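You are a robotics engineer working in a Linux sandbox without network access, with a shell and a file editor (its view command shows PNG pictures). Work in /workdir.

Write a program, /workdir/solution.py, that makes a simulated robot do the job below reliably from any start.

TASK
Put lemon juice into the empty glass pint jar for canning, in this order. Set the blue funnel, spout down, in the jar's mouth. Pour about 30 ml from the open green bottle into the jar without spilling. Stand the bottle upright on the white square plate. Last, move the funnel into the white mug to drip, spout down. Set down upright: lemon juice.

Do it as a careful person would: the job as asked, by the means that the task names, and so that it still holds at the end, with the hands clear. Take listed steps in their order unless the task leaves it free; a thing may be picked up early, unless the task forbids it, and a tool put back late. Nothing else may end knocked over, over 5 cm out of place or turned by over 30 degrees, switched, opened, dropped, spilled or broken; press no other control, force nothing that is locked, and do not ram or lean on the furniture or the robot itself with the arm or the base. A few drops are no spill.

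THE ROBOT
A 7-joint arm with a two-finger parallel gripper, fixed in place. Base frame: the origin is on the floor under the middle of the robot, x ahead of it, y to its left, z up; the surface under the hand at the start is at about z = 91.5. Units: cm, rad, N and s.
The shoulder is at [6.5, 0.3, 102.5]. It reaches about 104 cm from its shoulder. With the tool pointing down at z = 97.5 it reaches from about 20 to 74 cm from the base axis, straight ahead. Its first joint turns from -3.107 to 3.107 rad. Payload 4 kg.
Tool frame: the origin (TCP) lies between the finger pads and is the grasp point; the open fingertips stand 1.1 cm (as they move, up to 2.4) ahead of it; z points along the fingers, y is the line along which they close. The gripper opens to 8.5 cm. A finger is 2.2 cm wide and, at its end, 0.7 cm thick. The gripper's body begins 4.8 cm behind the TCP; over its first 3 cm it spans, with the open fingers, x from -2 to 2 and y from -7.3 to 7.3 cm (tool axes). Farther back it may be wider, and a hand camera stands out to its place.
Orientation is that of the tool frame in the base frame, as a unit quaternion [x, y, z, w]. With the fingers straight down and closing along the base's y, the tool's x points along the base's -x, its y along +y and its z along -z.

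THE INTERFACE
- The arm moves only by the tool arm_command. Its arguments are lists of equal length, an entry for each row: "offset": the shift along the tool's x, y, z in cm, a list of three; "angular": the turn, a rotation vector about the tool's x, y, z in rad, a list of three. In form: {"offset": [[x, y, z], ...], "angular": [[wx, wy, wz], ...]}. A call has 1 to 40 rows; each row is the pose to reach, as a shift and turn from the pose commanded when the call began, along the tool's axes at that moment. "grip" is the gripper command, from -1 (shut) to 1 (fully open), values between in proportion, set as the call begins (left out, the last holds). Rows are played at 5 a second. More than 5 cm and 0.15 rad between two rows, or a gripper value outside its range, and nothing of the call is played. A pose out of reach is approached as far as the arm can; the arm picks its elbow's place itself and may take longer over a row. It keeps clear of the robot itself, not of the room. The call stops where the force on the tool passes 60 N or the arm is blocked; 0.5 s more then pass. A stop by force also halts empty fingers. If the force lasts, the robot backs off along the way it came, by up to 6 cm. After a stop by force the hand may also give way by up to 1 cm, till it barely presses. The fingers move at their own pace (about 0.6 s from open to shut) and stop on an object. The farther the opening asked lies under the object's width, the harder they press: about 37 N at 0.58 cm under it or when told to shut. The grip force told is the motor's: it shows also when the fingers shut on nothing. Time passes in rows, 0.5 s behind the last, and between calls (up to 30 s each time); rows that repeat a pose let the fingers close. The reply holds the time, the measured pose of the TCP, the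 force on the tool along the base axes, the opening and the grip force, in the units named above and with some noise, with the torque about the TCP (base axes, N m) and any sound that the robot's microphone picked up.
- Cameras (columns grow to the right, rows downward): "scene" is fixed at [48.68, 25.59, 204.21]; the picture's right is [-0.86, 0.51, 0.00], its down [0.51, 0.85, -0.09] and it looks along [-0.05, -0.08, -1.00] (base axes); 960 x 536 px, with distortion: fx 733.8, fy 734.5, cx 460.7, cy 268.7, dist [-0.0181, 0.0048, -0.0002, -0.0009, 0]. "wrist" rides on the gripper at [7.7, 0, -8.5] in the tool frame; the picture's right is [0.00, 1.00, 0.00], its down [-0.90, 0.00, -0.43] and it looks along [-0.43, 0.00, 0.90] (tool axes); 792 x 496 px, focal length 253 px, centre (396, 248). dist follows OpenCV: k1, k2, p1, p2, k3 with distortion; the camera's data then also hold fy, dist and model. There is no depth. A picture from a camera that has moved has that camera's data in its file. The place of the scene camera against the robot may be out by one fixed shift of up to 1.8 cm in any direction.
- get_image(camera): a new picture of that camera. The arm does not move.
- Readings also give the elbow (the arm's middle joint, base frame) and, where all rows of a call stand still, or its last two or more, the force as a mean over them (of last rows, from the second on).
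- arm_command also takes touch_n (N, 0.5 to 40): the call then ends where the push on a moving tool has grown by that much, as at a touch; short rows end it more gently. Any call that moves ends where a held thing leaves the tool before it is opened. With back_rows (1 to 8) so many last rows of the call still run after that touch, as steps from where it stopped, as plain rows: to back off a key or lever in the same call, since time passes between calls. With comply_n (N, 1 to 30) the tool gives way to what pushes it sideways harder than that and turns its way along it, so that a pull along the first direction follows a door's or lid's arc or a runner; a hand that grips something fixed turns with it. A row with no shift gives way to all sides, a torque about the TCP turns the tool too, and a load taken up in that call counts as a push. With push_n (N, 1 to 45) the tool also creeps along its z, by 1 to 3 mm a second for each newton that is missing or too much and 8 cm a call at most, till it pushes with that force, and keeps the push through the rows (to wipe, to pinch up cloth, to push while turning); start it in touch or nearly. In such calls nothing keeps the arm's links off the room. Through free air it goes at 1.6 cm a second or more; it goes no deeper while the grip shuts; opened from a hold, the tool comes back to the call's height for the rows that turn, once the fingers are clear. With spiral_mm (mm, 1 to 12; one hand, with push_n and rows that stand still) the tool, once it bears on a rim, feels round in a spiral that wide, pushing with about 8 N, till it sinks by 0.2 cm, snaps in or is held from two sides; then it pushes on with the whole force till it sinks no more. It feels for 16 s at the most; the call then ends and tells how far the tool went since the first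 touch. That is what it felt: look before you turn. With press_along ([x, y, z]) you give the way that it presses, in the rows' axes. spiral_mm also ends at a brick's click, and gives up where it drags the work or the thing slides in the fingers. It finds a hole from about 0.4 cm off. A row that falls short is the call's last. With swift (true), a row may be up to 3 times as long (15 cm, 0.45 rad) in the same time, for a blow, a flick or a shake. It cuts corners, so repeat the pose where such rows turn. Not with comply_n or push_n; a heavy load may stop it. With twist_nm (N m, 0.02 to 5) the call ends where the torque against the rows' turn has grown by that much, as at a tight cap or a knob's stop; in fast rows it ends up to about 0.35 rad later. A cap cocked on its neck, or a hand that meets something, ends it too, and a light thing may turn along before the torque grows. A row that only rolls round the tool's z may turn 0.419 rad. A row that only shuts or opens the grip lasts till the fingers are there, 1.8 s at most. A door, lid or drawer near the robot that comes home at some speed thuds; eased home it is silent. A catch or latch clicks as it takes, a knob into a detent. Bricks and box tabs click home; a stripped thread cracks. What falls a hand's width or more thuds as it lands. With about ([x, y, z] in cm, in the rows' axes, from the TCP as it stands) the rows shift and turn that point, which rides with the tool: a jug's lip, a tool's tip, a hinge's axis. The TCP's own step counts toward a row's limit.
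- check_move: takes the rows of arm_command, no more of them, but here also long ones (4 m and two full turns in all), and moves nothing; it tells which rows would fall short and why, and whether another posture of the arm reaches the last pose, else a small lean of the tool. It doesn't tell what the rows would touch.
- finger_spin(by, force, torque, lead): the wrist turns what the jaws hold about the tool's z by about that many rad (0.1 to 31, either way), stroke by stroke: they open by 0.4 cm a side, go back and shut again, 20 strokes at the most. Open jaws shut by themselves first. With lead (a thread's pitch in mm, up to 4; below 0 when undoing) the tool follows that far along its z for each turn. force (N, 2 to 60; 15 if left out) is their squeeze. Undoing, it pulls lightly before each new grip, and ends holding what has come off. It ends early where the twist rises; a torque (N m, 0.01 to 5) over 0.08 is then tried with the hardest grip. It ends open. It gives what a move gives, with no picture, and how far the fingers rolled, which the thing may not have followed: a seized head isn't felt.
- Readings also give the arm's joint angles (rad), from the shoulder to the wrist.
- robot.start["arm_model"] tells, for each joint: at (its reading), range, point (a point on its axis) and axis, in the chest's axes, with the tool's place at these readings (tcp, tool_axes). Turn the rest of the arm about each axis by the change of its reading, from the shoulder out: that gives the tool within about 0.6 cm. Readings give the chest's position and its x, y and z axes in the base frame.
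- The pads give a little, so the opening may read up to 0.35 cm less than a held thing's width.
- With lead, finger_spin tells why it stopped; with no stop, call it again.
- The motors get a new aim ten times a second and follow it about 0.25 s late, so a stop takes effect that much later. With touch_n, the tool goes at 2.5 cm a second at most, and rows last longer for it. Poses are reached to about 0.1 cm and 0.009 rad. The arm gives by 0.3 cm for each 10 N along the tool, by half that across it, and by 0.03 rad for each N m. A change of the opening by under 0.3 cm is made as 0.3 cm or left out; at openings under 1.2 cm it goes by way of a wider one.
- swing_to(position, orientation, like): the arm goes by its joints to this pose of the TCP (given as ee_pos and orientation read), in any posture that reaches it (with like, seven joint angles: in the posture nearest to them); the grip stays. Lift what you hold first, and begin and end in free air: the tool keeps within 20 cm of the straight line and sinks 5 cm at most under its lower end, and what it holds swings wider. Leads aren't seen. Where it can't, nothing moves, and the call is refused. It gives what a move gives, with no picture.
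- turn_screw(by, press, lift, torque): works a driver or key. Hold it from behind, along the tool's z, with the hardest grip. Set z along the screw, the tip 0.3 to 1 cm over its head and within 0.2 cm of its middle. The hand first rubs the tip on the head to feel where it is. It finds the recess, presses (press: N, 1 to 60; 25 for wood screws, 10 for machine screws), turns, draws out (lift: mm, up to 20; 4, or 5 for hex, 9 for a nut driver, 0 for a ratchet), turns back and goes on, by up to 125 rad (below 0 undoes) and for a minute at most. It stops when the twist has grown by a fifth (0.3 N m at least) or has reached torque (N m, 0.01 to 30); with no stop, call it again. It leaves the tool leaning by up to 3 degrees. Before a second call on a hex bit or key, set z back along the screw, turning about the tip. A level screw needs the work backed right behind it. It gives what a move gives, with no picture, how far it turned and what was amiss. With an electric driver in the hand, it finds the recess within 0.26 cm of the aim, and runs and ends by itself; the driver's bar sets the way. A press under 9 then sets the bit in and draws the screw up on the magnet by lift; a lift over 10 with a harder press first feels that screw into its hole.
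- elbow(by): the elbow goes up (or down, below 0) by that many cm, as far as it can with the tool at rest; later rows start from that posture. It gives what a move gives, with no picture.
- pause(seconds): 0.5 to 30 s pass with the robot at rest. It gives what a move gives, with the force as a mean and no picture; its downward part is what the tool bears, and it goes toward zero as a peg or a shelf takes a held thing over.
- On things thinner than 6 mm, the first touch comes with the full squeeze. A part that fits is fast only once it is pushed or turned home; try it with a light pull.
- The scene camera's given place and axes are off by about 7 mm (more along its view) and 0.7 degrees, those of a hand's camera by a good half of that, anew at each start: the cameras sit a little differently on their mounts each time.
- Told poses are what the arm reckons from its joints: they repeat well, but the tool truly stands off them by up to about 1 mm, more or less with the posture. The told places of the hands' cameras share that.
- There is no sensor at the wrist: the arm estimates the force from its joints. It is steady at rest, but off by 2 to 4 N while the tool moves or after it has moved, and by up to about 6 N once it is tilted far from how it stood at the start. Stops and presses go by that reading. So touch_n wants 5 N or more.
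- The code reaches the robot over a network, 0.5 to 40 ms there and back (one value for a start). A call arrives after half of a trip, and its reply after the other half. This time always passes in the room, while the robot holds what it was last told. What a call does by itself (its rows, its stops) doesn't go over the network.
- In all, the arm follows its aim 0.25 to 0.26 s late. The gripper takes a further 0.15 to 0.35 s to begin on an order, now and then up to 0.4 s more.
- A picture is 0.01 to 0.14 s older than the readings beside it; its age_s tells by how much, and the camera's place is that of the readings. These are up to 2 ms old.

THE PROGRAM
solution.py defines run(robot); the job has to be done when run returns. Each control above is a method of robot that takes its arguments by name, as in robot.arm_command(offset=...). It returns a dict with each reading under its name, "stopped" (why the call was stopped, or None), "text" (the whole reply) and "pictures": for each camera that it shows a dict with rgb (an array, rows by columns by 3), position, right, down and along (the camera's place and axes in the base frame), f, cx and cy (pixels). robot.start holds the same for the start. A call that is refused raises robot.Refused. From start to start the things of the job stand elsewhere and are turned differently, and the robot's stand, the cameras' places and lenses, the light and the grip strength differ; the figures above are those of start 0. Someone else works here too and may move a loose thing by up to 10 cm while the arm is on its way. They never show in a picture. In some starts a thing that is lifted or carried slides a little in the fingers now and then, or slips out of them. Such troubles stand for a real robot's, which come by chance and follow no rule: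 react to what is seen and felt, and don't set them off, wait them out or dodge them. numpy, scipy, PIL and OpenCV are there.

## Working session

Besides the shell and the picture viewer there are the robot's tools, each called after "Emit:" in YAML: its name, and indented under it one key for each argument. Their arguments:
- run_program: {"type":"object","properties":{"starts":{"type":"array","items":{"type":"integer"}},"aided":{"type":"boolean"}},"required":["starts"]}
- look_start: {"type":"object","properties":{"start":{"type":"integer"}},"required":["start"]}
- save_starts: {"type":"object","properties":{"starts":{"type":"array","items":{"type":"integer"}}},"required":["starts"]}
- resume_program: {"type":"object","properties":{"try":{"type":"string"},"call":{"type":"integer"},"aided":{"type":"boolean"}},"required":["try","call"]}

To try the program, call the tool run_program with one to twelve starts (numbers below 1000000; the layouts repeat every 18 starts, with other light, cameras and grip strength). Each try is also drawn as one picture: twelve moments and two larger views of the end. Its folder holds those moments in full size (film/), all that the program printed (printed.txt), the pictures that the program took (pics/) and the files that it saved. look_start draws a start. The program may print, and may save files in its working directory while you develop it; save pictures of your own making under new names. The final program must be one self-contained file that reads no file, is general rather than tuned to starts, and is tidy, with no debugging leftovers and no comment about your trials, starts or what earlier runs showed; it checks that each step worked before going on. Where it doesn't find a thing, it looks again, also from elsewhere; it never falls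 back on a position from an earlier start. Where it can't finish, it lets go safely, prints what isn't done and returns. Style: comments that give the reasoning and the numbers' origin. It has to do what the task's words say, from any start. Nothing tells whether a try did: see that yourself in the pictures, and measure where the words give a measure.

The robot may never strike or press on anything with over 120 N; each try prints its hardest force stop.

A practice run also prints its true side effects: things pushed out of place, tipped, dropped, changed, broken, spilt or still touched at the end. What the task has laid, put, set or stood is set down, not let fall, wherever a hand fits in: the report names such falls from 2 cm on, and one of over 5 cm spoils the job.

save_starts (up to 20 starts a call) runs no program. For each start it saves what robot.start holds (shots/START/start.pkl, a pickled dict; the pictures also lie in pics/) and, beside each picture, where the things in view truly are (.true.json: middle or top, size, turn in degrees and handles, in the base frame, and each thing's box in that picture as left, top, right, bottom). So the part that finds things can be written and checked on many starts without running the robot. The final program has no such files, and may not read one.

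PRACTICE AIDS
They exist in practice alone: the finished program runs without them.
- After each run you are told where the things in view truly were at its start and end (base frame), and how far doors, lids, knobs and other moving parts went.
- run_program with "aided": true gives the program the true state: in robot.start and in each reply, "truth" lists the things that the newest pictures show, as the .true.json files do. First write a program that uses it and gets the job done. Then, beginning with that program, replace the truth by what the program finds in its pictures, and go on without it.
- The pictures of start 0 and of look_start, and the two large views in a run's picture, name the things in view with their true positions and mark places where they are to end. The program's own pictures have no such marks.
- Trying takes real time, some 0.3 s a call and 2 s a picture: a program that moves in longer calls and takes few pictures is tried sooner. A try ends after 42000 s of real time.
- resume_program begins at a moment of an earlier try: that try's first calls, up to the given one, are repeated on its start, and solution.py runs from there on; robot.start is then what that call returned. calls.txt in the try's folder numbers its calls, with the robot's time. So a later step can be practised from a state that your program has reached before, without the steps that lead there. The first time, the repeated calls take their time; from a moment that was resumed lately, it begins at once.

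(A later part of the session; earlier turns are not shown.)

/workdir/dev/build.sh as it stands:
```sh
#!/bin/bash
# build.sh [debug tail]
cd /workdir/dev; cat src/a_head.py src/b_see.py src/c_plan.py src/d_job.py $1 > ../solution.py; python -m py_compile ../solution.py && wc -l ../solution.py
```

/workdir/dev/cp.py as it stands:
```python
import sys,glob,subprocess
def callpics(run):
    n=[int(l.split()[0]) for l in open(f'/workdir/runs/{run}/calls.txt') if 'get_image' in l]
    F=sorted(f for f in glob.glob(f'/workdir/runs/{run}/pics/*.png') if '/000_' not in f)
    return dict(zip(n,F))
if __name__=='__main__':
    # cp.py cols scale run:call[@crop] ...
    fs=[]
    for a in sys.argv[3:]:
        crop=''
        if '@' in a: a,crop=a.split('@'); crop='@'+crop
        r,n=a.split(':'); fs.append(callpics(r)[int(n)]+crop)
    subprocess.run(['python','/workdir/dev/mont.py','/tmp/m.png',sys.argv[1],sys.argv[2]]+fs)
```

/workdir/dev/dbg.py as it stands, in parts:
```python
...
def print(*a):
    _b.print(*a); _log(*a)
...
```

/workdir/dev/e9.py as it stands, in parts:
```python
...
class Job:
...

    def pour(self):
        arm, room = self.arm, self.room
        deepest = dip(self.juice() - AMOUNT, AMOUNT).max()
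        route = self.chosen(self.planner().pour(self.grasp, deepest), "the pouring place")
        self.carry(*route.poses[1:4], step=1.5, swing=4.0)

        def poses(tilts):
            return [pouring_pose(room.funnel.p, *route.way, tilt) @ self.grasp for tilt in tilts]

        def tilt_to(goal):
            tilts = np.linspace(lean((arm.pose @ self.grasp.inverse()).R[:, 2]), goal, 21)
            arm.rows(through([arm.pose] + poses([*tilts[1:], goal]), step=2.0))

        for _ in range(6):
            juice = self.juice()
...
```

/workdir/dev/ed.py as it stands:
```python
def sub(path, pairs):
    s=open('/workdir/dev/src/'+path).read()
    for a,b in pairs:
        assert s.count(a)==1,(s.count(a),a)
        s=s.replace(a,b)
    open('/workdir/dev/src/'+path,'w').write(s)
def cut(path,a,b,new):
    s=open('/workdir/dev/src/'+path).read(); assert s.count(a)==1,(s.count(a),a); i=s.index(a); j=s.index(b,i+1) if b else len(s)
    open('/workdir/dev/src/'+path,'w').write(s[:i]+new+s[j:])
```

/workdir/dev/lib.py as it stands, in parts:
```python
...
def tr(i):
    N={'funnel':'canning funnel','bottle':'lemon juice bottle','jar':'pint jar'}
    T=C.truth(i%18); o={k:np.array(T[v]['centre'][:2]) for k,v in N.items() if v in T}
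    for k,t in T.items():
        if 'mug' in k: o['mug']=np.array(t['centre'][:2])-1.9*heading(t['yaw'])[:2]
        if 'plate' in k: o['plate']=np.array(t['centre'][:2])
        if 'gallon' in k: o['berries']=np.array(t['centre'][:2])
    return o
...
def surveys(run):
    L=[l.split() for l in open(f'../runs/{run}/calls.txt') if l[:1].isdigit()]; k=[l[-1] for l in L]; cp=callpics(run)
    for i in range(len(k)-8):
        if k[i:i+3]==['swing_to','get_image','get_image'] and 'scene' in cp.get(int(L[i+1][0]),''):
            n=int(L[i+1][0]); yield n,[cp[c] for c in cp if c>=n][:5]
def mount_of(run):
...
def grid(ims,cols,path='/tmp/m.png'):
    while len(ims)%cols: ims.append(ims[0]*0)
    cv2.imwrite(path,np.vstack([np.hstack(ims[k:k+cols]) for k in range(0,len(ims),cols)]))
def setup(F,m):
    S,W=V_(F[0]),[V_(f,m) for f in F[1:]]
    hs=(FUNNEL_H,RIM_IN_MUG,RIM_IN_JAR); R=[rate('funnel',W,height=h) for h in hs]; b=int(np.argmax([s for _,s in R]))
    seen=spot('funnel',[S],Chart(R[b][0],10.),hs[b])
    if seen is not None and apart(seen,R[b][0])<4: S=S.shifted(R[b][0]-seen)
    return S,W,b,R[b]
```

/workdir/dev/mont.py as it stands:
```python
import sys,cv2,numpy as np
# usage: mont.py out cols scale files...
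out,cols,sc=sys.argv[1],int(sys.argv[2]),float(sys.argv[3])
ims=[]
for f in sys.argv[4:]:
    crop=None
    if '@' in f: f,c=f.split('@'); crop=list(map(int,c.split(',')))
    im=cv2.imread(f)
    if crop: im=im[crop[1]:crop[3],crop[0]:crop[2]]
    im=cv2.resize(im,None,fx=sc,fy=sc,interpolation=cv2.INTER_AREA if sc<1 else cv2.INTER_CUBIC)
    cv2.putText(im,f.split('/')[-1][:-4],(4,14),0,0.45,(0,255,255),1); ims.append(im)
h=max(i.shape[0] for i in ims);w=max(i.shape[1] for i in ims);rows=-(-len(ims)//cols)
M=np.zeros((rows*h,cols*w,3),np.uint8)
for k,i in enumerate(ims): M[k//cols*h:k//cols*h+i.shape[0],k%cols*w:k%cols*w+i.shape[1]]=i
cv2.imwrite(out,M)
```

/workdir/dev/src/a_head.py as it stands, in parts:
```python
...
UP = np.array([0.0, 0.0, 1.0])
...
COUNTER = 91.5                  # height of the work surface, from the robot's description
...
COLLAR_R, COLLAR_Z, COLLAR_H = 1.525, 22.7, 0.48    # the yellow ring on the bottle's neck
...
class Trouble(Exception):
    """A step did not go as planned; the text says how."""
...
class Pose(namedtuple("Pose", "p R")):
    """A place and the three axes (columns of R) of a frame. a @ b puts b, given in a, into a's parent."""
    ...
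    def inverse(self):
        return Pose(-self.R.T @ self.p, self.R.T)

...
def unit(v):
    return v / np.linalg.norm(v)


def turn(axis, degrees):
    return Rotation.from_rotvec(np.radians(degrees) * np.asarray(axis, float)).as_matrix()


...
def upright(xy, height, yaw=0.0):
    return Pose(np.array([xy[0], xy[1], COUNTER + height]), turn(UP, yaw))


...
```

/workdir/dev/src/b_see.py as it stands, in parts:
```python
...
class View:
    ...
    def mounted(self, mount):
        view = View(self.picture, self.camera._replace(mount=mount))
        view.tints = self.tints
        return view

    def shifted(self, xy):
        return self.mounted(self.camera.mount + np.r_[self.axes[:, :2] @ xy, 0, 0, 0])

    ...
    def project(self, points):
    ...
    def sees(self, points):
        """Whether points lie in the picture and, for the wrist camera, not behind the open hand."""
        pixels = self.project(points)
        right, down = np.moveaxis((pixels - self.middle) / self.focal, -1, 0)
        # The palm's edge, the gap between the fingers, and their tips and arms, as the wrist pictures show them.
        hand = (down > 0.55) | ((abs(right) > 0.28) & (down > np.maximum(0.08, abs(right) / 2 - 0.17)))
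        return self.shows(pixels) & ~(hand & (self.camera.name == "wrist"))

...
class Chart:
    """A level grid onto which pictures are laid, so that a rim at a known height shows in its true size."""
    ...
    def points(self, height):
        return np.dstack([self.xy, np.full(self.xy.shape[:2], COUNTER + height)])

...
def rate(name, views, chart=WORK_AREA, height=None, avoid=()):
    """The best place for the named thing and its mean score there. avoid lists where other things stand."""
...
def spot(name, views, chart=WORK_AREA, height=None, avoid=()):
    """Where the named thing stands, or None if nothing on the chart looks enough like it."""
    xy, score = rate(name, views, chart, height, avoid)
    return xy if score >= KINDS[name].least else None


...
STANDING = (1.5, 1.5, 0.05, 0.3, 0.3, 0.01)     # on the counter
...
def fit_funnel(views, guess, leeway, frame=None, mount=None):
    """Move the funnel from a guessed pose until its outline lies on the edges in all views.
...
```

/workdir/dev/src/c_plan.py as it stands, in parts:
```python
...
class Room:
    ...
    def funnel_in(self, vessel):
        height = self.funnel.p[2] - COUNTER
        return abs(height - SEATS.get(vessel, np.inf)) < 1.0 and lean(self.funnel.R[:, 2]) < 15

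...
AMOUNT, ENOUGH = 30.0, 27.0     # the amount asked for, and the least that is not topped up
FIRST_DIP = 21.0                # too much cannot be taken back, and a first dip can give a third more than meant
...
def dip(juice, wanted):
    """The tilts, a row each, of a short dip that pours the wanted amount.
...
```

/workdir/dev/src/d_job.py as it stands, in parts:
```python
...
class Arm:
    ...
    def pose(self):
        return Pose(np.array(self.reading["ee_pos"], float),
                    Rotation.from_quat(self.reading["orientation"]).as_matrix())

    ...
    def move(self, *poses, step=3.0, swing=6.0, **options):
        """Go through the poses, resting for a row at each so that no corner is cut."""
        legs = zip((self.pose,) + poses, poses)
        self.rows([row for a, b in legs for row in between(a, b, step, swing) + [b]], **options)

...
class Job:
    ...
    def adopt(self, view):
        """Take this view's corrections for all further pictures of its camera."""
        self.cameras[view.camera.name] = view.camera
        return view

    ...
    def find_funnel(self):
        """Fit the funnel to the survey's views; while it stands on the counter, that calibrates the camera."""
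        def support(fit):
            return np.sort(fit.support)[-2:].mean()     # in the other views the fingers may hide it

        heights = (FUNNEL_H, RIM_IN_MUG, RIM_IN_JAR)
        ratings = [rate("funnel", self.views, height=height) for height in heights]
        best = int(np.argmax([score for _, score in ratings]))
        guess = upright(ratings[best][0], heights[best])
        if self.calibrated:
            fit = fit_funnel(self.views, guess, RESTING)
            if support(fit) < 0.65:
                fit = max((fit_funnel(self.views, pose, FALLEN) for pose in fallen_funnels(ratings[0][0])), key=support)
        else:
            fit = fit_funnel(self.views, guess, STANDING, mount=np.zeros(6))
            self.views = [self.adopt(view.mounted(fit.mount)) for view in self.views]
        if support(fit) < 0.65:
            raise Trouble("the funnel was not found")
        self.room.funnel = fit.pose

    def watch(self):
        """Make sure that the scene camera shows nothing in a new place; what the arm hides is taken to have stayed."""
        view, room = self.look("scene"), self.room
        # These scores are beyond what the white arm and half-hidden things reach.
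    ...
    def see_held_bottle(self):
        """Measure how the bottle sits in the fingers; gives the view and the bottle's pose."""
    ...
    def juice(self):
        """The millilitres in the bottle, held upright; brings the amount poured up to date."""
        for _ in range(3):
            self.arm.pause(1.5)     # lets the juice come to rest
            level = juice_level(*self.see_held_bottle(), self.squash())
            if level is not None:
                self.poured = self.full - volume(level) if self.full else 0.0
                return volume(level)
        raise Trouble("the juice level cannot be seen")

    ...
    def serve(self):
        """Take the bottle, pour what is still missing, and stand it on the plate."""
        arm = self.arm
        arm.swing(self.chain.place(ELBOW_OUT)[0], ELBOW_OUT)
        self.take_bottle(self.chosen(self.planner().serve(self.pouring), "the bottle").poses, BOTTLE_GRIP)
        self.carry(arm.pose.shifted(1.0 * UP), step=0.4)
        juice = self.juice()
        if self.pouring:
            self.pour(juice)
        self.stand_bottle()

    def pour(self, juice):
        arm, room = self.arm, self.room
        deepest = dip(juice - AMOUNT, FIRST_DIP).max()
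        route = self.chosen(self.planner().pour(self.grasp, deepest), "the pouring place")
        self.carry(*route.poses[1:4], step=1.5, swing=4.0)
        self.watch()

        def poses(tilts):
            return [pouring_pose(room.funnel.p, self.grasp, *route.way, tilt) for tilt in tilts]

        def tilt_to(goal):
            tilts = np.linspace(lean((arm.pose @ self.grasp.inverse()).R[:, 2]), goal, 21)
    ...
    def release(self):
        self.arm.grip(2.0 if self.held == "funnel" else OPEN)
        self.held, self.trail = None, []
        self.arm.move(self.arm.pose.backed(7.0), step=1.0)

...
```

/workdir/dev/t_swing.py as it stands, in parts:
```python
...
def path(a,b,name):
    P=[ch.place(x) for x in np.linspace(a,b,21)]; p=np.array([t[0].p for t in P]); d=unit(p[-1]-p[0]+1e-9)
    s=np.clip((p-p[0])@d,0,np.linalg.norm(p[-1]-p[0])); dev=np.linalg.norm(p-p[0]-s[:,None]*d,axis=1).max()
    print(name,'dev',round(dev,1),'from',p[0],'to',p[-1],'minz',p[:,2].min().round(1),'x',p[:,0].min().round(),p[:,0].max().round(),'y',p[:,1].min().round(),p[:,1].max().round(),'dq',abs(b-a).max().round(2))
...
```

```bash
cd /workdir/dev; cat > /tmp/e.py <<'EOF'
import sys; sys.path.insert(0,'/workdir/dev')
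from ed import *
sub('d_job.py',[
('''        juice = self.juice()
        if self.pouring:
            self.pour(juice)
''','''        self.see_held_bottle()
        if self.pouring:
            self.pour()
'''),
('''    def pour(self, juice):
        arm, room = self.arm, self.room
        deepest = dip(juice - AMOUNT, FIRST_DIP).max()
''','''    def pour(self):
        """Pour in dips, reading the level before and after each, until enough has left the bottle."""
        arm, room = self.arm, self.room
        deepest = dip(self.juice() - AMOUNT, FIRST_DIP).max()
        if not self.pouring:
            return
'''),
('''            fit = fit_funnel(self.views, guess, STANDING, mount=np.zeros(6))
            self.views = [self.adopt(view.mounted(fit.mount)) for view in self.views]
''','''            fit = fit_funnel(self.views, guess, STANDING, mount=np.zeros(6))
'''),
('''        self.room.funnel = fit.pose

''','''        self.room.funnel = fit.pose
        if not self.calibrated:
            self.views = [self.adopt(view.mounted(fit.mount)) for view in self.views]

''')])
EOF
python /tmp/e.py
cat > drop.py <<'EOF'

# ======== practice: lay the funnel on its side, then let the job go on
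_take = Job.take_funnel
_state = {"done": False}
def _take_and_tip(self, vessel):
    _take(self, vessel)
    if _state["done"]: return
    _state["done"] = True
    arm = self.arm
    f = arm.pose @ self.grasp.inverse()
    out = unit(np.r_[(arm.pose.p - f.p)[:2], 0])
    k = int(abs(f.p[0]) * 10) % 3
    axis = np.cross(UP, turn(UP, (180, 130, 230)[k]) @ out)
    goal = Pose(np.r_[f.p[:2], COUNTER + 8.5], turn(axis, 50) @ f.R) @ self.grasp
    arm.move(arm.pose.shifted(2 * UP), goal, step=1.0, swing=4.0)
    self.release()
    raise Trouble("the funnel was tipped for practice")
Job.take_funnel = _take_and_tip
_see = Job.remaining
def _stop(self):
    r = _see(self)
    return [] if self.room.funnel_in("jar") else r
Job.remaining = _stop
EOF
./build.sh "dbg.py drop.py"
```

```text
1465 ../solution.py
```

Emit:
run_program:
  starts: [37,39,41,44]
  aided: true

```text
start 37: the program ran to its end; ended at 127 s after 69 calls; force stops 0; side effects: none; picture: runs/021_start37/film.png
truly, at the start (base frame, cm): canning funnel middle [50.8, -5.8, 94.4], turned 175.0 degrees; pint jar middle [41.9, 8.6, 97.9], turned -168.0 degrees; lemon juice bottle middle [61.2, 12.6, 103.7], turned -116.0 degrees; square plate middle [70.3, -6.7, 92.6], turned -86.0 degrees; mug middle [32.3, -6.4, 96.2], turned -60.0 degrees; bubble remover middle [56.7, -19.4, 91.8], turned 0.0 degrees
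truly, at the end (base frame, cm): canning funnel middle [41.9, 8.6, 105.1], turned 97.0 degrees; pint jar middle [41.9, 8.6, 97.9], turned -168.0 degrees; lemon juice bottle middle [61.2, 12.6, 103.7], turned -116.0 degrees; square plate middle [70.3, -6.7, 92.6], turned -86.0 degrees; mug middle [32.3, -6.4, 96.2], turned -60.0 degrees; rubber strap middle [82.5, 30.4, 109.1], turned to 0.0 degrees (shut 0.0, open 120.0); salt jar middle [76.5, 18.7, 95.4], turned -70.0 degrees; bottle cap middle [37.0, 20.0, 92.2], turned -90.0 degrees
truly, parts that move: rubber strap turns from 0 (shut) to 120 (open) degrees: 0 at the start, 0 to 0 on the way, 0 at the end
Trying again, as the funnel was tipped for practice.
Done: 0 ml poured.

start 39: the program ran to its end; ended at 306 s after 181 calls; force stops 0; side effects: none; picture: runs/021_start39/film.png
truly, at the start (base frame, cm): canning funnel middle [54.6, 5.5, 94.4], turned -84.0 degrees; pint jar middle [39.9, 6.6, 97.9], turned -46.0 degrees; lemon juice bottle middle [51.0, 23.4, 103.7], turned -156.0 degrees; square plate middle [75.3, -1.7, 92.6], turned -86.0 degrees; mug middle [37.1, -11.7, 96.2], turned -151.0 degrees; bubble remover middle [61.7, -14.4, 91.8], turned 0.0 degrees
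truly, at the end (base frame, cm): canning funnel middle [39.9, 6.6, 105.1], turned 42.0 degrees; pint jar middle [39.9, 6.6, 97.9], turned -46.0 degrees; lemon juice bottle middle [51.0, 23.4, 103.7], turned -156.0 degrees; square plate middle [75.3, -1.7, 92.6], turned -86.0 degrees; mug middle [37.1, -11.7, 96.2], turned -151.0 degrees; bottle cap middle [42.0, 25.0, 92.2], turned -90.0 degrees
Trying again, as a move did not arrive (stopped in row 12: the force on the tool changed by as much as was asked; the commanded pose now lies on the row's line, as far along as the tool got).
Trying again, as the funnel was tipped for practice.
Trying again, as the spout does not go into the jar.
Done: 0 ml poured.

start 41: the program ran to its end; ended at 463 s after 230 calls; force stops 0; side effects: funnel tipped; picture: runs/021_start41/film.png
truly, at the start (base frame, cm): canning funnel middle [49.7, -6.9, 94.4], turned 111.0 degrees; pint jar middle [48.3, 19.7, 97.9], turned 20.0 degrees; lemon juice bottle middle [37.9, 11.7, 103.7], turned 175.0 degrees; square plate middle [70.3, -6.7, 92.6], turned -86.0 degrees; mug middle [34.6, -12.2, 96.2], turned -122.0 degrees; bottle cap middle [37.0, 20.0, 92.2], turned -90.0 degrees
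truly, at the end (base frame, cm): canning funnel middle [47.3, -7.1, 95.3], turned 129.0 degrees; pint jar middle [48.3, 19.7, 97.9], turned 20.0 degrees; lemon juice bottle middle [37.9, 11.7, 103.7], turned 175.0 degrees; square plate middle [70.3, -6.7, 92.6], turned -86.0 degrees; mug middle [34.6, -12.2, 96.2], turned -122.0 degrees; rubber strap middle [82.5, 30.4, 109.1], turned to 0.0 degrees (shut 0.0, open 120.0); salt jar middle [76.5, 18.7, 95.4], turned -70.0 degrees; bottle cap middle [37.0, 20.0, 92.2], turned -90.0 degrees
truly, parts that move: rubber strap turns from 0 (shut) to 120 (open) degrees: 0 at the start, 0 to 0 on the way, 0 at the end
Trying again, as a move did not arrive (out of reach).
Trying again, as there is no place from which the bottle can be served.
Trying again, as there is no place from which the bottle can be served.
Trying again, as there is no place from which the bottle can be served.
Trying again, as there is no place from which the bottle can be served.
Trying again, as there is no place from which the bottle can be served.
Trying again, as there is no place from which the bottle can be served.
Trying again, as there is no place from which the bottle can be served.
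Trying again, as there is no place from which the bottle can be served.
Trying again, as there is no place from which the bottle can be served.
Trying again, as there is no place from which the bottle can be served.
Trying again, as there is no place from which the bottle can be served.
Trying again, as there is no place from which the bottle can be served.
Trying again, as there is no place from which the bottle can be served.
Trying again, as there is no place from which the bottle can be served.
Trying again, as there is no place from which the bottle can be served.
Trying again, as there is no place from which the bottle can be served.
Trying again, as there is no place from which the bottle can be served.
Not done: set the funnel in the jar, pour the juice, stand the bottle on the plate, move the funnel into the mug.

start 44: the program ran to its end; ended at 386 s after 230 calls; force stops 0; side effects: funnel tipped; picture: runs/021_start44/film.png
truly, at the start (base frame, cm): canning funnel middle [50.9, -2.3, 94.4], turned -176.0 degrees; pint jar middle [31.1, 12.4, 97.9], turned -1.0 degrees; lemon juice bottle middle [64.0, 14.2, 103.7], turned -22.0 degrees; square plate middle [70.3, -6.7, 92.6], turned -86.0 degrees; mug middle [31.3, -7.1, 96.2], turned 114.0 degrees; bottle cap middle [37.0, 20.0, 92.2], turned -90.0 degrees
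truly, at the end (base frame, cm): canning funnel middle [49.3, -1.3, 95.2], turned -160.0 degrees; pint jar middle [31.1, 12.4, 97.9], turned -1.0 degrees; lemon juice bottle middle [64.0, 14.2, 103.7], turned -23.0 degrees; square plate middle [70.3, -6.7, 92.6], turned -86.0 degrees; mug middle [31.3, -7.1, 96.2], turned 114.0 degrees; rubber strap middle [82.5, 30.4, 109.1], turned to 0.0 degrees (shut 0.0, open 120.0); salt jar middle [76.5, 18.7, 95.4], turned -70.0 degrees; bottle cap middle [37.0, 20.0, 92.2], turned -90.0 degrees
truly, parts that move: rubber strap turns from 0 (shut) to 120 (open) degrees: 0 at the start, 0 to 0 on the way, 0 at the end
Trying again, as a move did not arrive (out of reach).
Trying again, as there is no place from which the bottle can be served.
Trying again, as there is no place from which the bottle can be served.
Trying again, as there is no place from which the bottle can be served.
Trying again, as there is no place from which the bottle can be served.
Trying again, as there is no place from which the bottle can be served.
Trying again, as there is no place from which the bottle can be served.
Trying again, as there is no place from which the bottle can be served.
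Trying again, as there is no place from which the bottle can be served.
Trying again, as there is no place from which the bottle can be served.
Trying again, as there is no place from which the bottle can be served.
Trying again, as there is no place from which the bottle can be served.
Trying again, as there is no place from which the bottle can be served.
Trying again, as there is no place from which the bottle can be served.
Trying again, as there is no place from which the bottle can be served.
Trying again, as there is no place from which the bottle can be served.
Trying again, as there is no place from which the bottle can be served.
Trying again, as there is no place from which the bottle can be served.
Not done: set the funnel in the jar, pour the juice, stand the bottle on the plate, move the funnel into the mug.
```

```bash
cd /workdir/runs; for r in 021_start37 021_start39; do echo "== $r"; grep -v "STOP.*asked\|STOP.*ask " $r/log.txt | cut -c1-170 | head -75; done; for r in 021_start41 021_start44; do echo "== $r"; cut -c1-200 $r/log.txt | head -26; done
```

```text
== 021_start37
#3 t11 swing [0.045, -0.494, 0.143, 1.478, 0.007, 1.545, 0.106]
   support [1.   0.43 0.58 1.  ]
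#11 t17 survey real26 f[50.75 -5.74 97.26] l0.3 bottle[61.02 12.74] plate[70.46 -6.52] berries[ 89.55 -12.01] mug[31.38 -4.84] jar[41.67  8.75] st31.2
#11 t17 has_room True [61.02 12.74] real43
route the funnel: gap4.1 cost2.1 
   support [1.]
#13 t35 funnel [50.69 -5.45 94.45] lean0.2  T[50.8, -5.8, 94.4] tilt0 z[91.5, 97.3]
   support [0.91]
#15 t36 funnel [50.67 -5.41 94.52] lean0.2  T[50.8, -5.8, 94.4] tilt0 z[91.5, 97.3]
   support [1.   0.25 0.58 1.   0.91]
   support [0.73]
#21 t44 held f [50.59 -5.93 96.01] lean0.2 [-2.43 -4.41 -0.64]  T[50.7, -5.9, 95.9] tilt1 z[92.9, 98.9]
Trying again, as the funnel was tipped for practice.
#29 t62 swing [0.04, -0.478, 0.141, 1.538, -0.005, 1.382, 0.11]
   support [0.16 0.2  1.   0.14]
   support [0.14 0.37 0.39 0.35]
   support [1.   0.99 1.   0.72]
   support [1.   1.   1.   0.73]
   support [1.   0.99 1.   0.73]
   support [1.   0.99 1.   0.72]
   support [1.   0.99 1.   0.73]
   support [1.   0.99 1.   0.72]
   support [0.3  0.82 0.28 0.12]
   support [0.32 0.82 0.28 0.12]
   support [0.45 0.51 0.81 0.28]
   support [0.43 0.52 0.82 0.29]
   support [0.18 0.54 0.35 0.31]
#37 t68 survey real143 f[49.35 -5.86 96.66] l64.1 bottle[61.18 12.53] plate[70.21 -6.56] berries[ 89.59 -12.4 ] mug[31.3  -4.88] jar[41.72  8.74] st31.2
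#37 t68 has_room True [61.18 12.53] real150
route the funnel: gap1.9 cost5.7 
   support [1.]
#39 t83 funnel [50.69 -8.11 95.14] lean64.0  T[50.7, -8.1, 95.2] tilt63 z[87.1, 103.3]
   support [0.91]
#41 t85 funnel [50.65 -8.12 95.25] lean63.1  T[50.7, -8.1, 95.2] tilt63 z[87.1, 103.3]
   support [0.73]
#47 t93 held f [50.61 -8.08 96.76] lean62.7 [-3.6  -3.65 -0.56]  T[50.7, -8.1, 96.7] tilt63 z[88.6, 104.8]
route the jar: gap3.3 cost3.0 
   support [0.65]
#51 t101 held f [ 46.1   20.28 113.24] lean1.1 [-3.55 -3.72 -0.46]  T[46.2, 20.3, 113.3] tilt1 z[110.2, 116.3]
mouth [41.74  8.42] -> [41.7   8.56] cam [ 41.67   8.03 123.13]
   support [0.73]
#54 t106 held f [ 41.69   8.67 108.67] lean2.3 [-3.7  -3.69 -0.3 ]  T[41.8, 8.7, 108.7] tilt3 z[105.4, 111.9]
#56 lower 0.9611118765835016
#58 t114 seated [41.7   8.56]  T[41.9, 8.6, 97.9] tilt0 z[91.5, 104.3]
#61 t122 swing [0.051, -0.478, 0.141, 1.536, 0.002, 1.386, 0.099]
   support [0.93 1.   0.81 0.52]
#69 t127 survey real257 f[ 41.82   8.51 108.11] l0.8 bottle[61.19 12.52] plate[70.25 -6.54] berries[ 89.56 -12.38] mug[31.31 -4.9 ] jar[41.82  8.51] st31.2
Done: 0 ml poured.
== 021_start39
#3 t11 swing [0.049, -0.496, 0.143, 1.48, 0.01, 1.545, 0.101]
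   support [1.   0.42 0.91 1.  ]
#11 t18 survey real26 f[54.76  5.42 97.25] l0.1 bottle[51.2  23.36] plate[75.51 -1.55] berries[95.91 -6.66] mug[ 38.84 -10.9 ] jar[39.97  6.84] st36.0
#11 t18 has_room True [51.2  23.36] real46
route the funnel: gap2.2 cost4.0 
   support [1.]
#13 t36 funnel [54.85  5.44 94.36] lean0.1  T[54.6, 5.5, 94.4] tilt0 z[91.5, 97.3]
   support [0.9]
#15 t37 funnel [54.86  5.47 94.34] lean0.2  T[54.6, 5.5, 94.4] tilt0 z[91.5, 97.3]
   support [1.   0.42 0.91 1.   0.9 ]
Trying again, as a move did not arrive (stopped in row 12: the force on the tool changed by as much as was asked; the commanded pose now lies on the row's line, as far al
#22 t58 swing [0.042, -0.48, 0.143, 1.539, -0.003, 1.381, 0.112]
   support [1.   0.14 0.68 0.77]
#30 t64 survey real129 f[50.72 -3.39 97.38] l2.7 bottle[51.1  23.34] plate[75.57 -1.48] berries[95.78 -6.97] mug[ 38.69 -10.86] jar[39.74  6.41] st36.0
#30 t64 has_room True [51.1  23.34] real139
route the funnel: gap1.3 cost4.7 
   support [0.92]
#32 t80 funnel [50.73 -3.17 94.47] lean2.2  T[50.6, -3.3, 94.4] tilt0 z[91.5, 97.3]
   support [0.7]
#34 t81 funnel [50.74 -3.25 94.46] lean2.1  T[50.6, -3.3, 94.4] tilt0 z[91.5, 97.3]
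   support [0.73]
#40 t88 held f [50.84 -3.35 95.81] lean1.6 [-0.16  5.28 -0.27]  T[50.7, -3.3, 95.9] tilt1 z[92.8, 99.0]
Trying again, as the funnel was tipped for practice.
#48 t105 swing [0.031, -0.496, 0.136, 1.48, 0.005, 1.543, 0.11]
   support [0.34 0.33 0.14 0.26]
   support [0.54 0.22 0.13 0.25]
   support [0.77 0.24 0.16 0.27]
   support [0.61 0.36 0.05 0.37]
   support [0.67 0.23 0.14 0.26]
   support [0.6  0.28 0.18 0.3 ]
   support [1.   1.   0.58 1.  ]
   support [1.   1.   0.57 1.  ]
   support [1.   1.   0.57 1.  ]
   support [1.   1.   0.57 1.  ]
   support [1.   1.   0.58 1.  ]
   support [0.4  0.24 0.27 0.27]
   support [0.36 0.27 0.05 0.41]
#56 t112 survey real240 f[50.   -3.58 96.47] l63.9 bottle[51.12 23.33] plate[75.51 -1.53] berries[95.79 -6.65] mug[ 38.82 -10.9 ] jar[40.05  6.74] st36.0
#56 t112 has_room True [51.12 23.33] real247
route the funnel: gap0.4 cost10.0 
   support [0.94]
#58 t126 funnel [51.86 -1.84 95.11] lean63.1  T[51.8, -1.7, 95.2] tilt63 z[87.1, 103.3]
   support [0.83]
#60 t127 funnel [51.86 -1.88 95.15] lean63.0  T[51.8, -1.7, 95.2] tilt63 z[87.1, 103.3]
   support [0.7]
#66 t135 held f [51.85 -2.08 96.68] lean63.7 [-4.82 -1.61 -0.63]  T[51.8, -1.9, 96.7] tilt64 z[88.6, 104.8]
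route the jar: gap5.8 cost2.4 
   support [0.5]
#70 t144 held f [ 38.98  -5.32 113.03] lean1.2 [-5.03 -1.5  -0.35]  T[38.8, -5.3, 113.3] tilt1 z[110.3, 116.2]
mouth [40.15  6.74] -> [40.03  6.65] cam [ 40.25   6.65 123.1 ]
   support [0.5]
#73 t148 held f [ 39.95   6.64 108.87] lean0.4 [-5.03 -1.47 -0.37]  T[39.8, 6.7, 109.1] tilt2 z[106.0, 112.2]
  #75 STOP stopped in row 6: the force on the tool changed by as much as was aske [37.36, 11.16, 109.49] [0.3, -0.2, 1.3]
#75 lower 2.9090051530822336
   support [0.51]
#77 t152 held f [ 40.11   6.7  108.62] lean0.4 [-4.99 -1.51 -0.44]  T[39.9, 6.7, 108.8] tilt1 z[105.8, 111.8]
  #79 STOP stopped in row 6: the force on the tool changed by as much as was aske [37.13, 11.14, 109.46] [0.3, 0.6, -1.3]
#79 lower 2.9504149939037063
   support [0.51]
#81 t156 held f [ 39.87   6.79 108.52] lean0.6 [-4.93 -1.47 -0.54]  T[39.8, 6.8, 108.7] tilt1 z[105.6, 111.7]
  #83 STOP stopped in row 6: the force on the tool changed by as much as was aske [37.26, 10.84, 109.3] [-0.8, 0.5, -1.2]
#83 lower 2.8868361350603067
   support [0.5]
#85 t160 held f [ 40.04   6.51 108.55] lean0.6 [-4.86 -1.53 -0.65]  T[39.9, 6.4, 108.6] tilt2 z[105.5, 111.8]
  #87 STOP stopped in row 6: the force on the tool changed by as much as was aske [37.43, 11.13, 109.4] [-0.2, 0.8, -1.9]
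#87 lower 3.0985270699541303
   support [0.52]
#89 t164 held f [ 40.18   6.85 108.72] lean0.3 [-4.84 -1.56 -0.69]  T[40.1, 6.7, 108.7] tilt1 z[105.6, 111.8]
  #91 STOP stopped in row 6: the force on the tool changed by as much as was aske [37.03, 10.9, 109.42] [0.9, 0.6, -1.4]
#91 lower 3.156157448862814
   support [0.49]
#93 t168 held f [ 39.71   6.6  108.76] lean0.1 [-4.85 -1.51 -0.7 ]  T[39.6, 6.5, 108.7] tilt1 z[105.7, 111.8]
  #95 STOP stopped in row 6: the force on the tool changed by as much as was aske [37.55, 10.78, 109.38] [0.3, 2.0, -0.9]
#95 lower 3.1270662917668375
   support [0.49]
== 021_start41
#3 t9 swing [0.031, -0.494, 0.141, 1.48, 0.0, 1.543, 0.115]
   support [1.   0.62 0.34 1.  ]
#11 t16 survey real26 f[49.72 -6.84 97.24] l0.3 bottle[37.8  11.74] plate[70.26 -6.52] berries[ 88.59 -11.57] mug[ 35.51 -10.59] jar[48.3  19.58] st30.8
#11 t16 has_room True [37.8  11.74] real47
route the funnel: gap0.4 cost10.8 
   support [1.]
#13 t37 funnel [49.64 -6.85 94.35] lean0.0  T[49.7, -6.9, 94.4] tilt0 z[91.5, 97.3]
   support [0.88]
#15 t38 funnel [49.62 -6.86 94.36] lean0.1  T[49.7, -6.9, 94.4] tilt0 z[91.5, 97.3]
   support [1.   0.62 0.34 1.   0.89]
   support [0.73]
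#21 t45 held f [49.69 -6.79 95.88] lean0.5 [-0.04  5.08 -0.57]  T[49.7, -6.8, 95.9] tilt0 z[93.0, 98.8]
Trying again, as a move did not arrive (out of reach).
#29 t62 swing [0.026, -0.48, 0.141, 1.538, -0.017, 1.381, 0.122]
   support [0.25 0.13 0.37 0.11]
   support [1.   0.95 0.98 0.47]
   support [0.35 0.29 0.23 0.17]
   support [1.   0.95 0.98 0.46]
   support [0.18 0.22 0.26 0.26]
   support [0.18 0.21 0.26 0.27]
   support [0.48 0.27 0.26 0.38]
   support [0.37 0.22 0.35 0.44]
   support [0.27 0.33 0.35 0.31]
   support [1.   0.95 0.97 0.47]
   support [1.   0.95 0.98 0.47]
   support [1.   0.95 0.98 0.46]
== 021_start44
#3 t11 swing [0.031, -0.494, 0.138, 1.48, 0.002, 1.545, 0.11]
   support [1.   0.91 0.57 1.  ]
#11 t18 survey real28 f[50.97 -2.38 97.25] l0.2 bottle[63.98 14.14] plate[70.36 -6.67] berries[ 88.56 -11.41] mug[32.11 -8.79] jar[31.11 12.76] st31.2
#11 t18 has_room True [63.98 14.14] real44
route the funnel: gap4.1 cost1.5 
   support [1.]
#13 t35 funnel [50.87 -2.23 94.35] lean0.1  T[50.9, -2.3, 94.4] tilt0 z[91.5, 97.3]
   support [0.89]
#15 t36 funnel [50.84 -2.26 94.35] lean0.1  T[50.9, -2.3, 94.4] tilt0 z[91.5, 97.3]
   support [1.   0.99 0.57 1.   0.89]
   support [0.58]
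#21 t44 held f [51.04 -2.5  95.73] lean1.2 [-2.53  4.59 -0.36]  T[50.9, -2.3, 95.9] tilt0 z[93.0, 98.8]
Trying again, as a move did not arrive (out of reach).
#29 t61 swing [0.056, -0.478, 0.145, 1.536, 0.003, 1.386, 0.098]
   support [0.2  0.31 0.25 0.29]
   support [1.   0.97 1.   1.  ]
   support [1.   0.97 1.   1.  ]
   support [1.   0.97 1.   1.  ]
   support [0.36 0.27 0.28 0.34]
   support [0.32 0.33 0.22 0.36]
   support [0.41 0.31 0.59 0.53]
   support [0.4  0.26 0.6  0.58]
   support [0.35 0.32 0.35 0.31]
   support [0.38 0.35 0.27 0.26]
   support [0.3  0.4  0.37 0.27]
   support [1.   0.97 1.   1.  ]
```

```bash
cd /workdir/runs; grep -v "support\|STOP" 021_start39/log.txt | cut -c1-150 | sed -n '26,75p'; for r in 021_start41 021_start44; do echo "== $r"; grep "survey\|has_room" $r/log.txt | cut -c1-200 | sed -n 3,6p; done; cd ../dev; python cp.py 2 1.0 021_start39:73 021_start39:93 021_start41:33 021_start44:33
```

```text
#73 t148 held f [ 39.95   6.64 108.87] lean0.4 [-5.03 -1.47 -0.37]  T[39.8, 6.7, 109.1] tilt2 z[106.0, 112.2]
#75 lower 2.9090051530822336
#77 t152 held f [ 40.11   6.7  108.62] lean0.4 [-4.99 -1.51 -0.44]  T[39.9, 6.7, 108.8] tilt1 z[105.8, 111.8]
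#79 lower 2.9504149939037063
#81 t156 held f [ 39.87   6.79 108.52] lean0.6 [-4.93 -1.47 -0.54]  T[39.8, 6.8, 108.7] tilt1 z[105.6, 111.7]
#83 lower 2.8868361350603067
#85 t160 held f [ 40.04   6.51 108.55] lean0.6 [-4.86 -1.53 -0.65]  T[39.9, 6.4, 108.6] tilt2 z[105.5, 111.8]
#87 lower 3.0985270699541303
#89 t164 held f [ 40.18   6.85 108.72] lean0.3 [-4.84 -1.56 -0.69]  T[40.1, 6.7, 108.7] tilt1 z[105.6, 111.8]
#91 lower 3.156157448862814
#93 t168 held f [ 39.71   6.6  108.76] lean0.1 [-4.85 -1.51 -0.7 ]  T[39.6, 6.5, 108.7] tilt1 z[105.7, 111.8]
#95 lower 3.1270662917668375
#97 t172 held f [ 40.27   6.49 108.56] lean0.4 [-4.88 -1.5  -0.65]  T[40.2, 6.4, 108.7] tilt1 z[105.6, 111.7]
#99 lower 3.1165293453989023
#101 t176 held f [ 39.95   7.04 108.7 ] lean0.5 [-4.85 -1.53 -0.7 ]  T[39.9, 6.9, 108.8] tilt1 z[105.7, 111.8]
#103 lower 3.08660401629659
#105 t180 held f [ 39.9    6.31 108.74] lean0.5 [-4.85 -1.48 -0.72]  T[39.8, 6.2, 108.8] tilt2 z[105.7, 111.9]
#107 lower 3.1435747293069767
#109 t183 held f [ 40.43   6.76 108.75] lean0.2 [-4.88 -1.5  -0.73]  T[40.4, 6.6, 108.8] tilt2 z[105.6, 111.9]
#111 lower 3.213420516259859
#113 t187 held f [ 39.61   6.82 108.72] lean0.3 [-4.87 -1.48 -0.76]  T[39.5, 6.7, 108.7] tilt2 z[105.6, 111.9]
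#115 lower 2.961601437515668
#117 t192 held f [ 40.24   6.17 108.62] lean1.0 [-4.85 -1.52 -0.8 ]  T[40.2, 6.0, 108.6] tilt3 z[105.3, 111.8]
#119 lower 3.2845752751487396
#121 t195 held f [ 40.14   7.11 108.82] lean0.3 [-4.85 -1.5  -0.8 ]  T[40.1, 7.0, 108.8] tilt1 z[105.7, 111.8]
#123 lower 3.2373084041010287
#125 t199 held f [ 39.66   6.44 108.85] lean0.4 [-4.84 -1.53 -0.82]  T[39.6, 6.3, 108.8] tilt2 z[105.7, 111.9]
#127 lower 3.236054769011588
Trying again, as the spout does not go into the jar.
#136 lower 0.6670691611804784
#141 t240 swing [0.033, -0.476, 0.138, 1.536, -0.007, 1.384, 0.108]
#149 t246 survey real475 f[50.26 -3.79 96.8 ] l63.0 bottle[51.11 23.38] plate[75.6  -1.48] berries[95.77 -6.98] mug[ 38.73 -10.85] jar[39.72  6.47] st
#149 t246 has_room True [51.11 23.38] real483
route the funnel: gap1.0 cost8.4 
#151 t264 funnel [52.08 -2.04 95.19] lean62.4  T[52.0, -1.9, 95.3] tilt62 z[87.1, 103.5]
#153 t265 funnel [52.08 -2.04 95.24] lean62.5  T[52.0, -1.9, 95.3] tilt62 z[87.1, 103.5]
#159 t272 held f [52.19 -2.18 96.7 ] lean63.0 [-5.15 -0.24 -0.49]  T[52.1, -2.0, 96.7] tilt63 z[88.6, 104.9]
route the jar: gap5.9 cost2.5 
#163 t282 held f [ 41.53  -5.76 113.32] lean0.2 [-5.19 -0.14 -0.43]  T[41.5, -5.8, 113.4] tilt0 z[110.4, 116.3]
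mouth [40.09  6.7 ] -> [39.97  6.66] cam [ 39.9    6.32 123.09]
#166 t286 held f [ 40.03   6.69 108.77] lean0.1 [-5.21 -0.14 -0.4 ]  T[39.9, 6.6, 108.8] tilt0 z[105.9, 111.8]
#168 lower 0.9182728954491921
#170 t294 seated [39.97  6.66]  T[39.9, 6.6, 97.9] tilt0 z[91.5, 104.3]
#173 t300 swing [0.044, -0.478, 0.147, 1.536, -0.007, 1.384, 0.112]
#181 t306 survey real596 f[ 40.02   6.53 108.04] l0.5 bottle[51.13 23.34] plate[75.56 -1.52] berries[95.9  -6.98] mug[ 38.71 -10.89] jar[40.02  6.53] 
Done: 0 ml poured.
== 021_start41
#37 t67 survey real142 f[48.45 -9.24 96.68] l62.1 bottle[33.98 16.45] plate[70.17 -6.51] berries[ 88.59 -11.58] mug[ 35.5  -10.57] jar[47.92 19.69] st30.8
#37 t67 has_room False [33.98 16.45] real143
#37 t67 has_room False [37.98  3.95] real149
#37 t67 has_room False [41.98  2.45] real156
== 021_start44
#37 t66 survey real137 f[51.91 -1.7  96.46] l63.1 bottle[64.02 14.15] plate[70.27 -6.57] berries[ 88.78 -11.59] mug[32.1  -8.79] jar[31.15 12.24] st31.2
#37 t66 has_room False [64.02 14.15] real137
#37 t66 has_room False [56.52 12.15] real138
#37 t66 has_room False [56.02 16.15] real138
```

View /tmp/m.png

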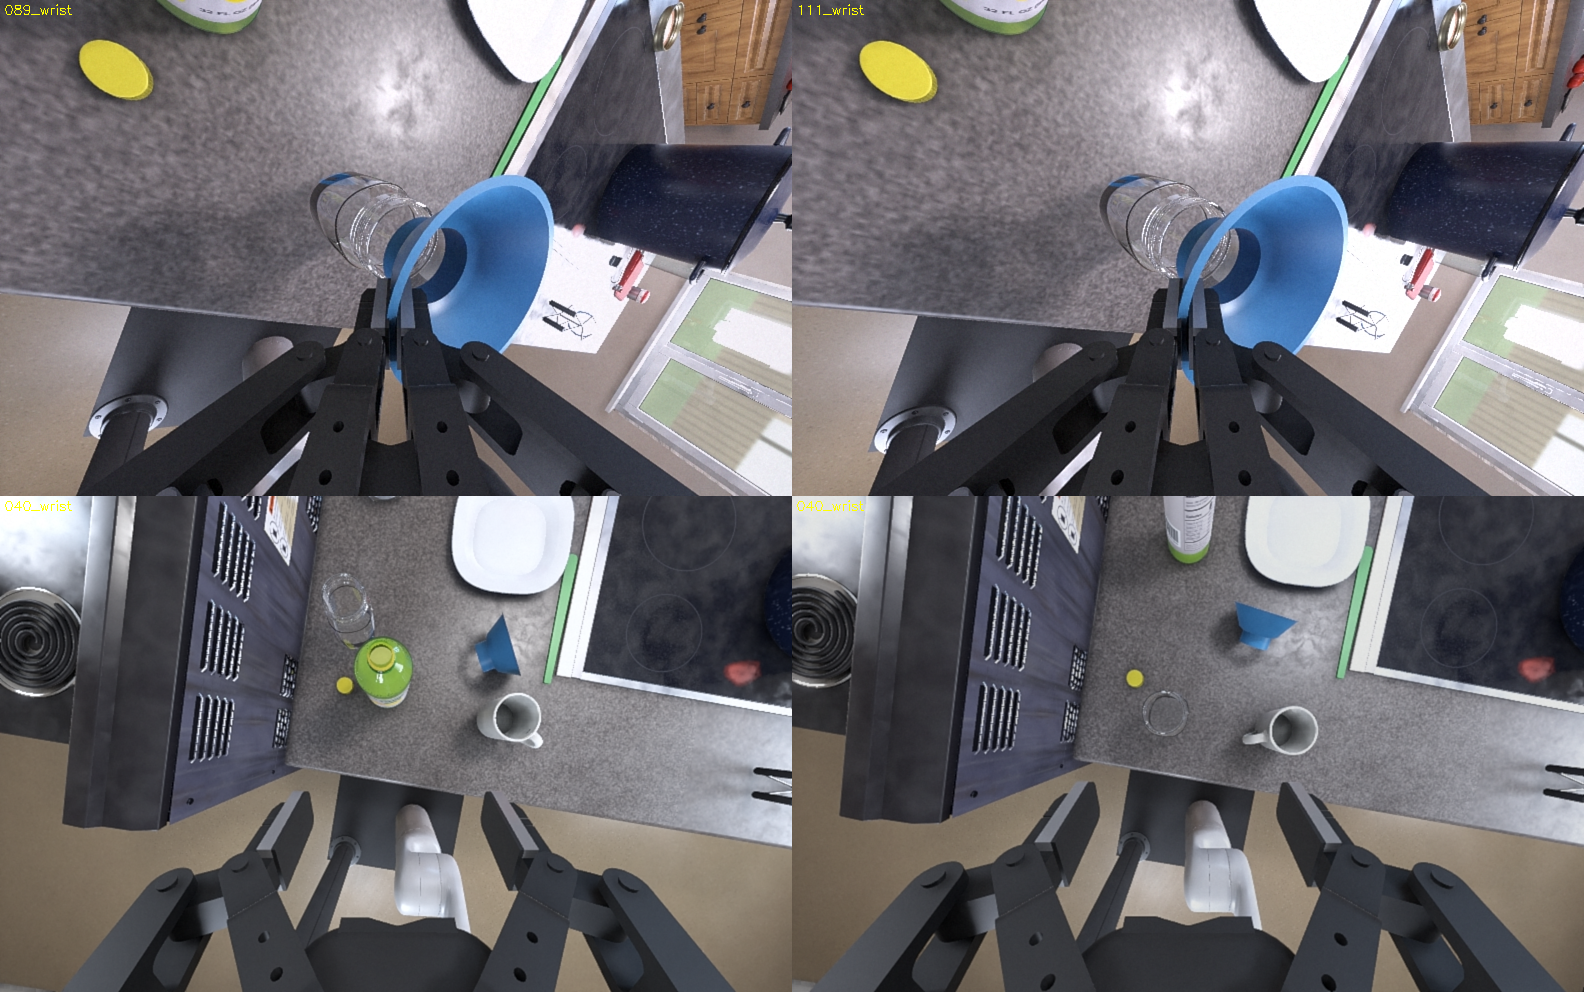

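```bash
cd /workdir/dev; cat common.py | head -40; cat > t8.py <<'EOF'
exec(open('/workdir/dev/lib.py').read())
np.set_printoptions(precision=2,suppress=True,linewidth=220)
run='021_start41'; m=mount_of(run); ims=[]
for n,F in list(surveys(run))[:4]:
    S,W,b,R=setup(F,m)
    xy=spot('bottle',W+[S]); ch=Chart(xy,4.0,cell=.1)
    print(n,xy,rate('collar',W,ch),[rate('collar',[w],Chart(tr(41)['bottle'],1.0,cell=.1))[1] for w in W],[bool(w.sees(upright(tr(41)['bottle'],COLLAR_Z).p)) for w in W])
    if len(ims)<8:
      for w in W:
        px=w.project(ch.points(COLLAR_Z)).astype(np.float32)
        im=cv2.remap(np.ascontiguousarray(w.picture['rgb'][...,::-1]),px,None,cv2.INTER_LINEAR); im[~w.sees(ch.points(COLLAR_Z))]//=3
        ims.append(cv2.resize(im,None,fx=3,fy=3))
grid(ims,4)
EOF
python t8.py
```

```text
import numpy as np, cv2, json, pickle
from scipy.spatial.transform import Rotation as Rot
def load(i): return pickle.load(open(f'/workdir/shots/{i}/start.pkl','rb'))
def truth(i):
    T={}
    for c in ['scene','wrist']:
        for t in json.load(open(f'/workdir/shots/{i}/pics/000_{c}.true.json'))['things']: T[t['name']]=t
    return T
def camK(p):
    return np.array([[p['f'],0,p['cx']],[0,p.get('fy',p['f']),p['cy']],[0,0,1.]]), np.array(p.get('dist',[0,0,0,0,0]),float)
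def camR(p): return np.array([p['right'],p['down'],p['along']],float)
def proj(p,X):
    K,d=camK(p); X=np.asarray(X,float).reshape(-1,3)
    Y=(X-np.array(p['position']))@camR(p).T
    return cv2.projectPoints(Y,np.zeros(3),np.zeros(3),K,d)[0].reshape(-1,2)
def ray(p,uv):
    K,d=camK(p); n=cv2.undistortPoints(np.asarray(uv,float).reshape(-1,1,2),K,d).reshape(-1,2)
    return np.c_[n,np.ones(len(n))]@camR(p)
def onz(p,uv,z):
    r=ray(p,uv); c=np.array(p['position']); return c+r*((z-c[2])/r[:,2])[:,None]
def ony(p,uv,y):
    r=ray(p,uv); c=np.array(p['position']); return c+r*((y-c[1])/r[:,1])[:,None]
def tri(ps,uvs):
    A=np.zeros((3,3));b=np.zeros(3)
    for p,uv in zip(ps,uvs):
        r=ray(p,uv)[0]; r/=np.linalg.norm(r); M=np.eye(3)-np.outer(r,r); A+=M; b+=M@np.array(p['position'])
    return np.linalg.solve(A,b)
def loadpic(path):
    p=json.load(open(path[:-4]+'.json')); p['rgb']=cv2.imread(path)[:,:,::-1].copy(); return p
np.set_printoptions(precision=3,suppress=True,linewidth=160)
def corr(p,c):
    q=dict(p); R=camR(p); q['position']=np.array(p['position'])+c[:3]@R
    R2=Rot.from_rotvec(c[3:]).as_matrix().T@R; q['right'],q['down'],q['along']=R2; return q
def circ(c,r,z,n=120): t=np.linspace(0,2*np.pi,n,endpoint=False); return np.c_[c[0]+r*np.cos(t),c[1]+r*np.sin(t),np.full(n,z)]
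def rz(p,uv,ax):
    r=ray(p,uv); c=np.array(p['position']); d=np.array(ax)-c[:2]
    t=(r[:,:2]@d)/(r[:,:2]**2).sum(1); X=c+r*t[:,None]
    e=X[:,:2]-ax; s=np.sign(r[:,0]*e[:,1]-r[:,1]*e[:,0])
    return np.c_[s*np.linalg.norm(e,axis=1),X[:,2]-91.5].round(2)
def overlay(p,ctr,half,pts,size=540):
4 [38.05 11.83] (array([37.88, 11.76]), 0.32960178951422375) [0.11847472190856934, 0.05857226252555847, 0.0, 0.0] [True, True, False, False]
30 [38.02 12.75] (array([37.91, 11.81]), 0.15389508257309598) [0.09542989730834961, 0.085955411195755, 0.0, 0.0] [False, True, False, False]
42 [38.03 11.84] (array([37.8, 11.8]), 0.3360791752735774) [0.10313458740711212, 0.0551551878452301, 0.0, 0.0] [True, True, False, False]
54 [38.03 12.63] (array([37.86, 11.79]), 0.16395807266235352) [0.09307651221752167, 0.1056680679321289, 0.0, 0.0] [False, True, False, False]
```

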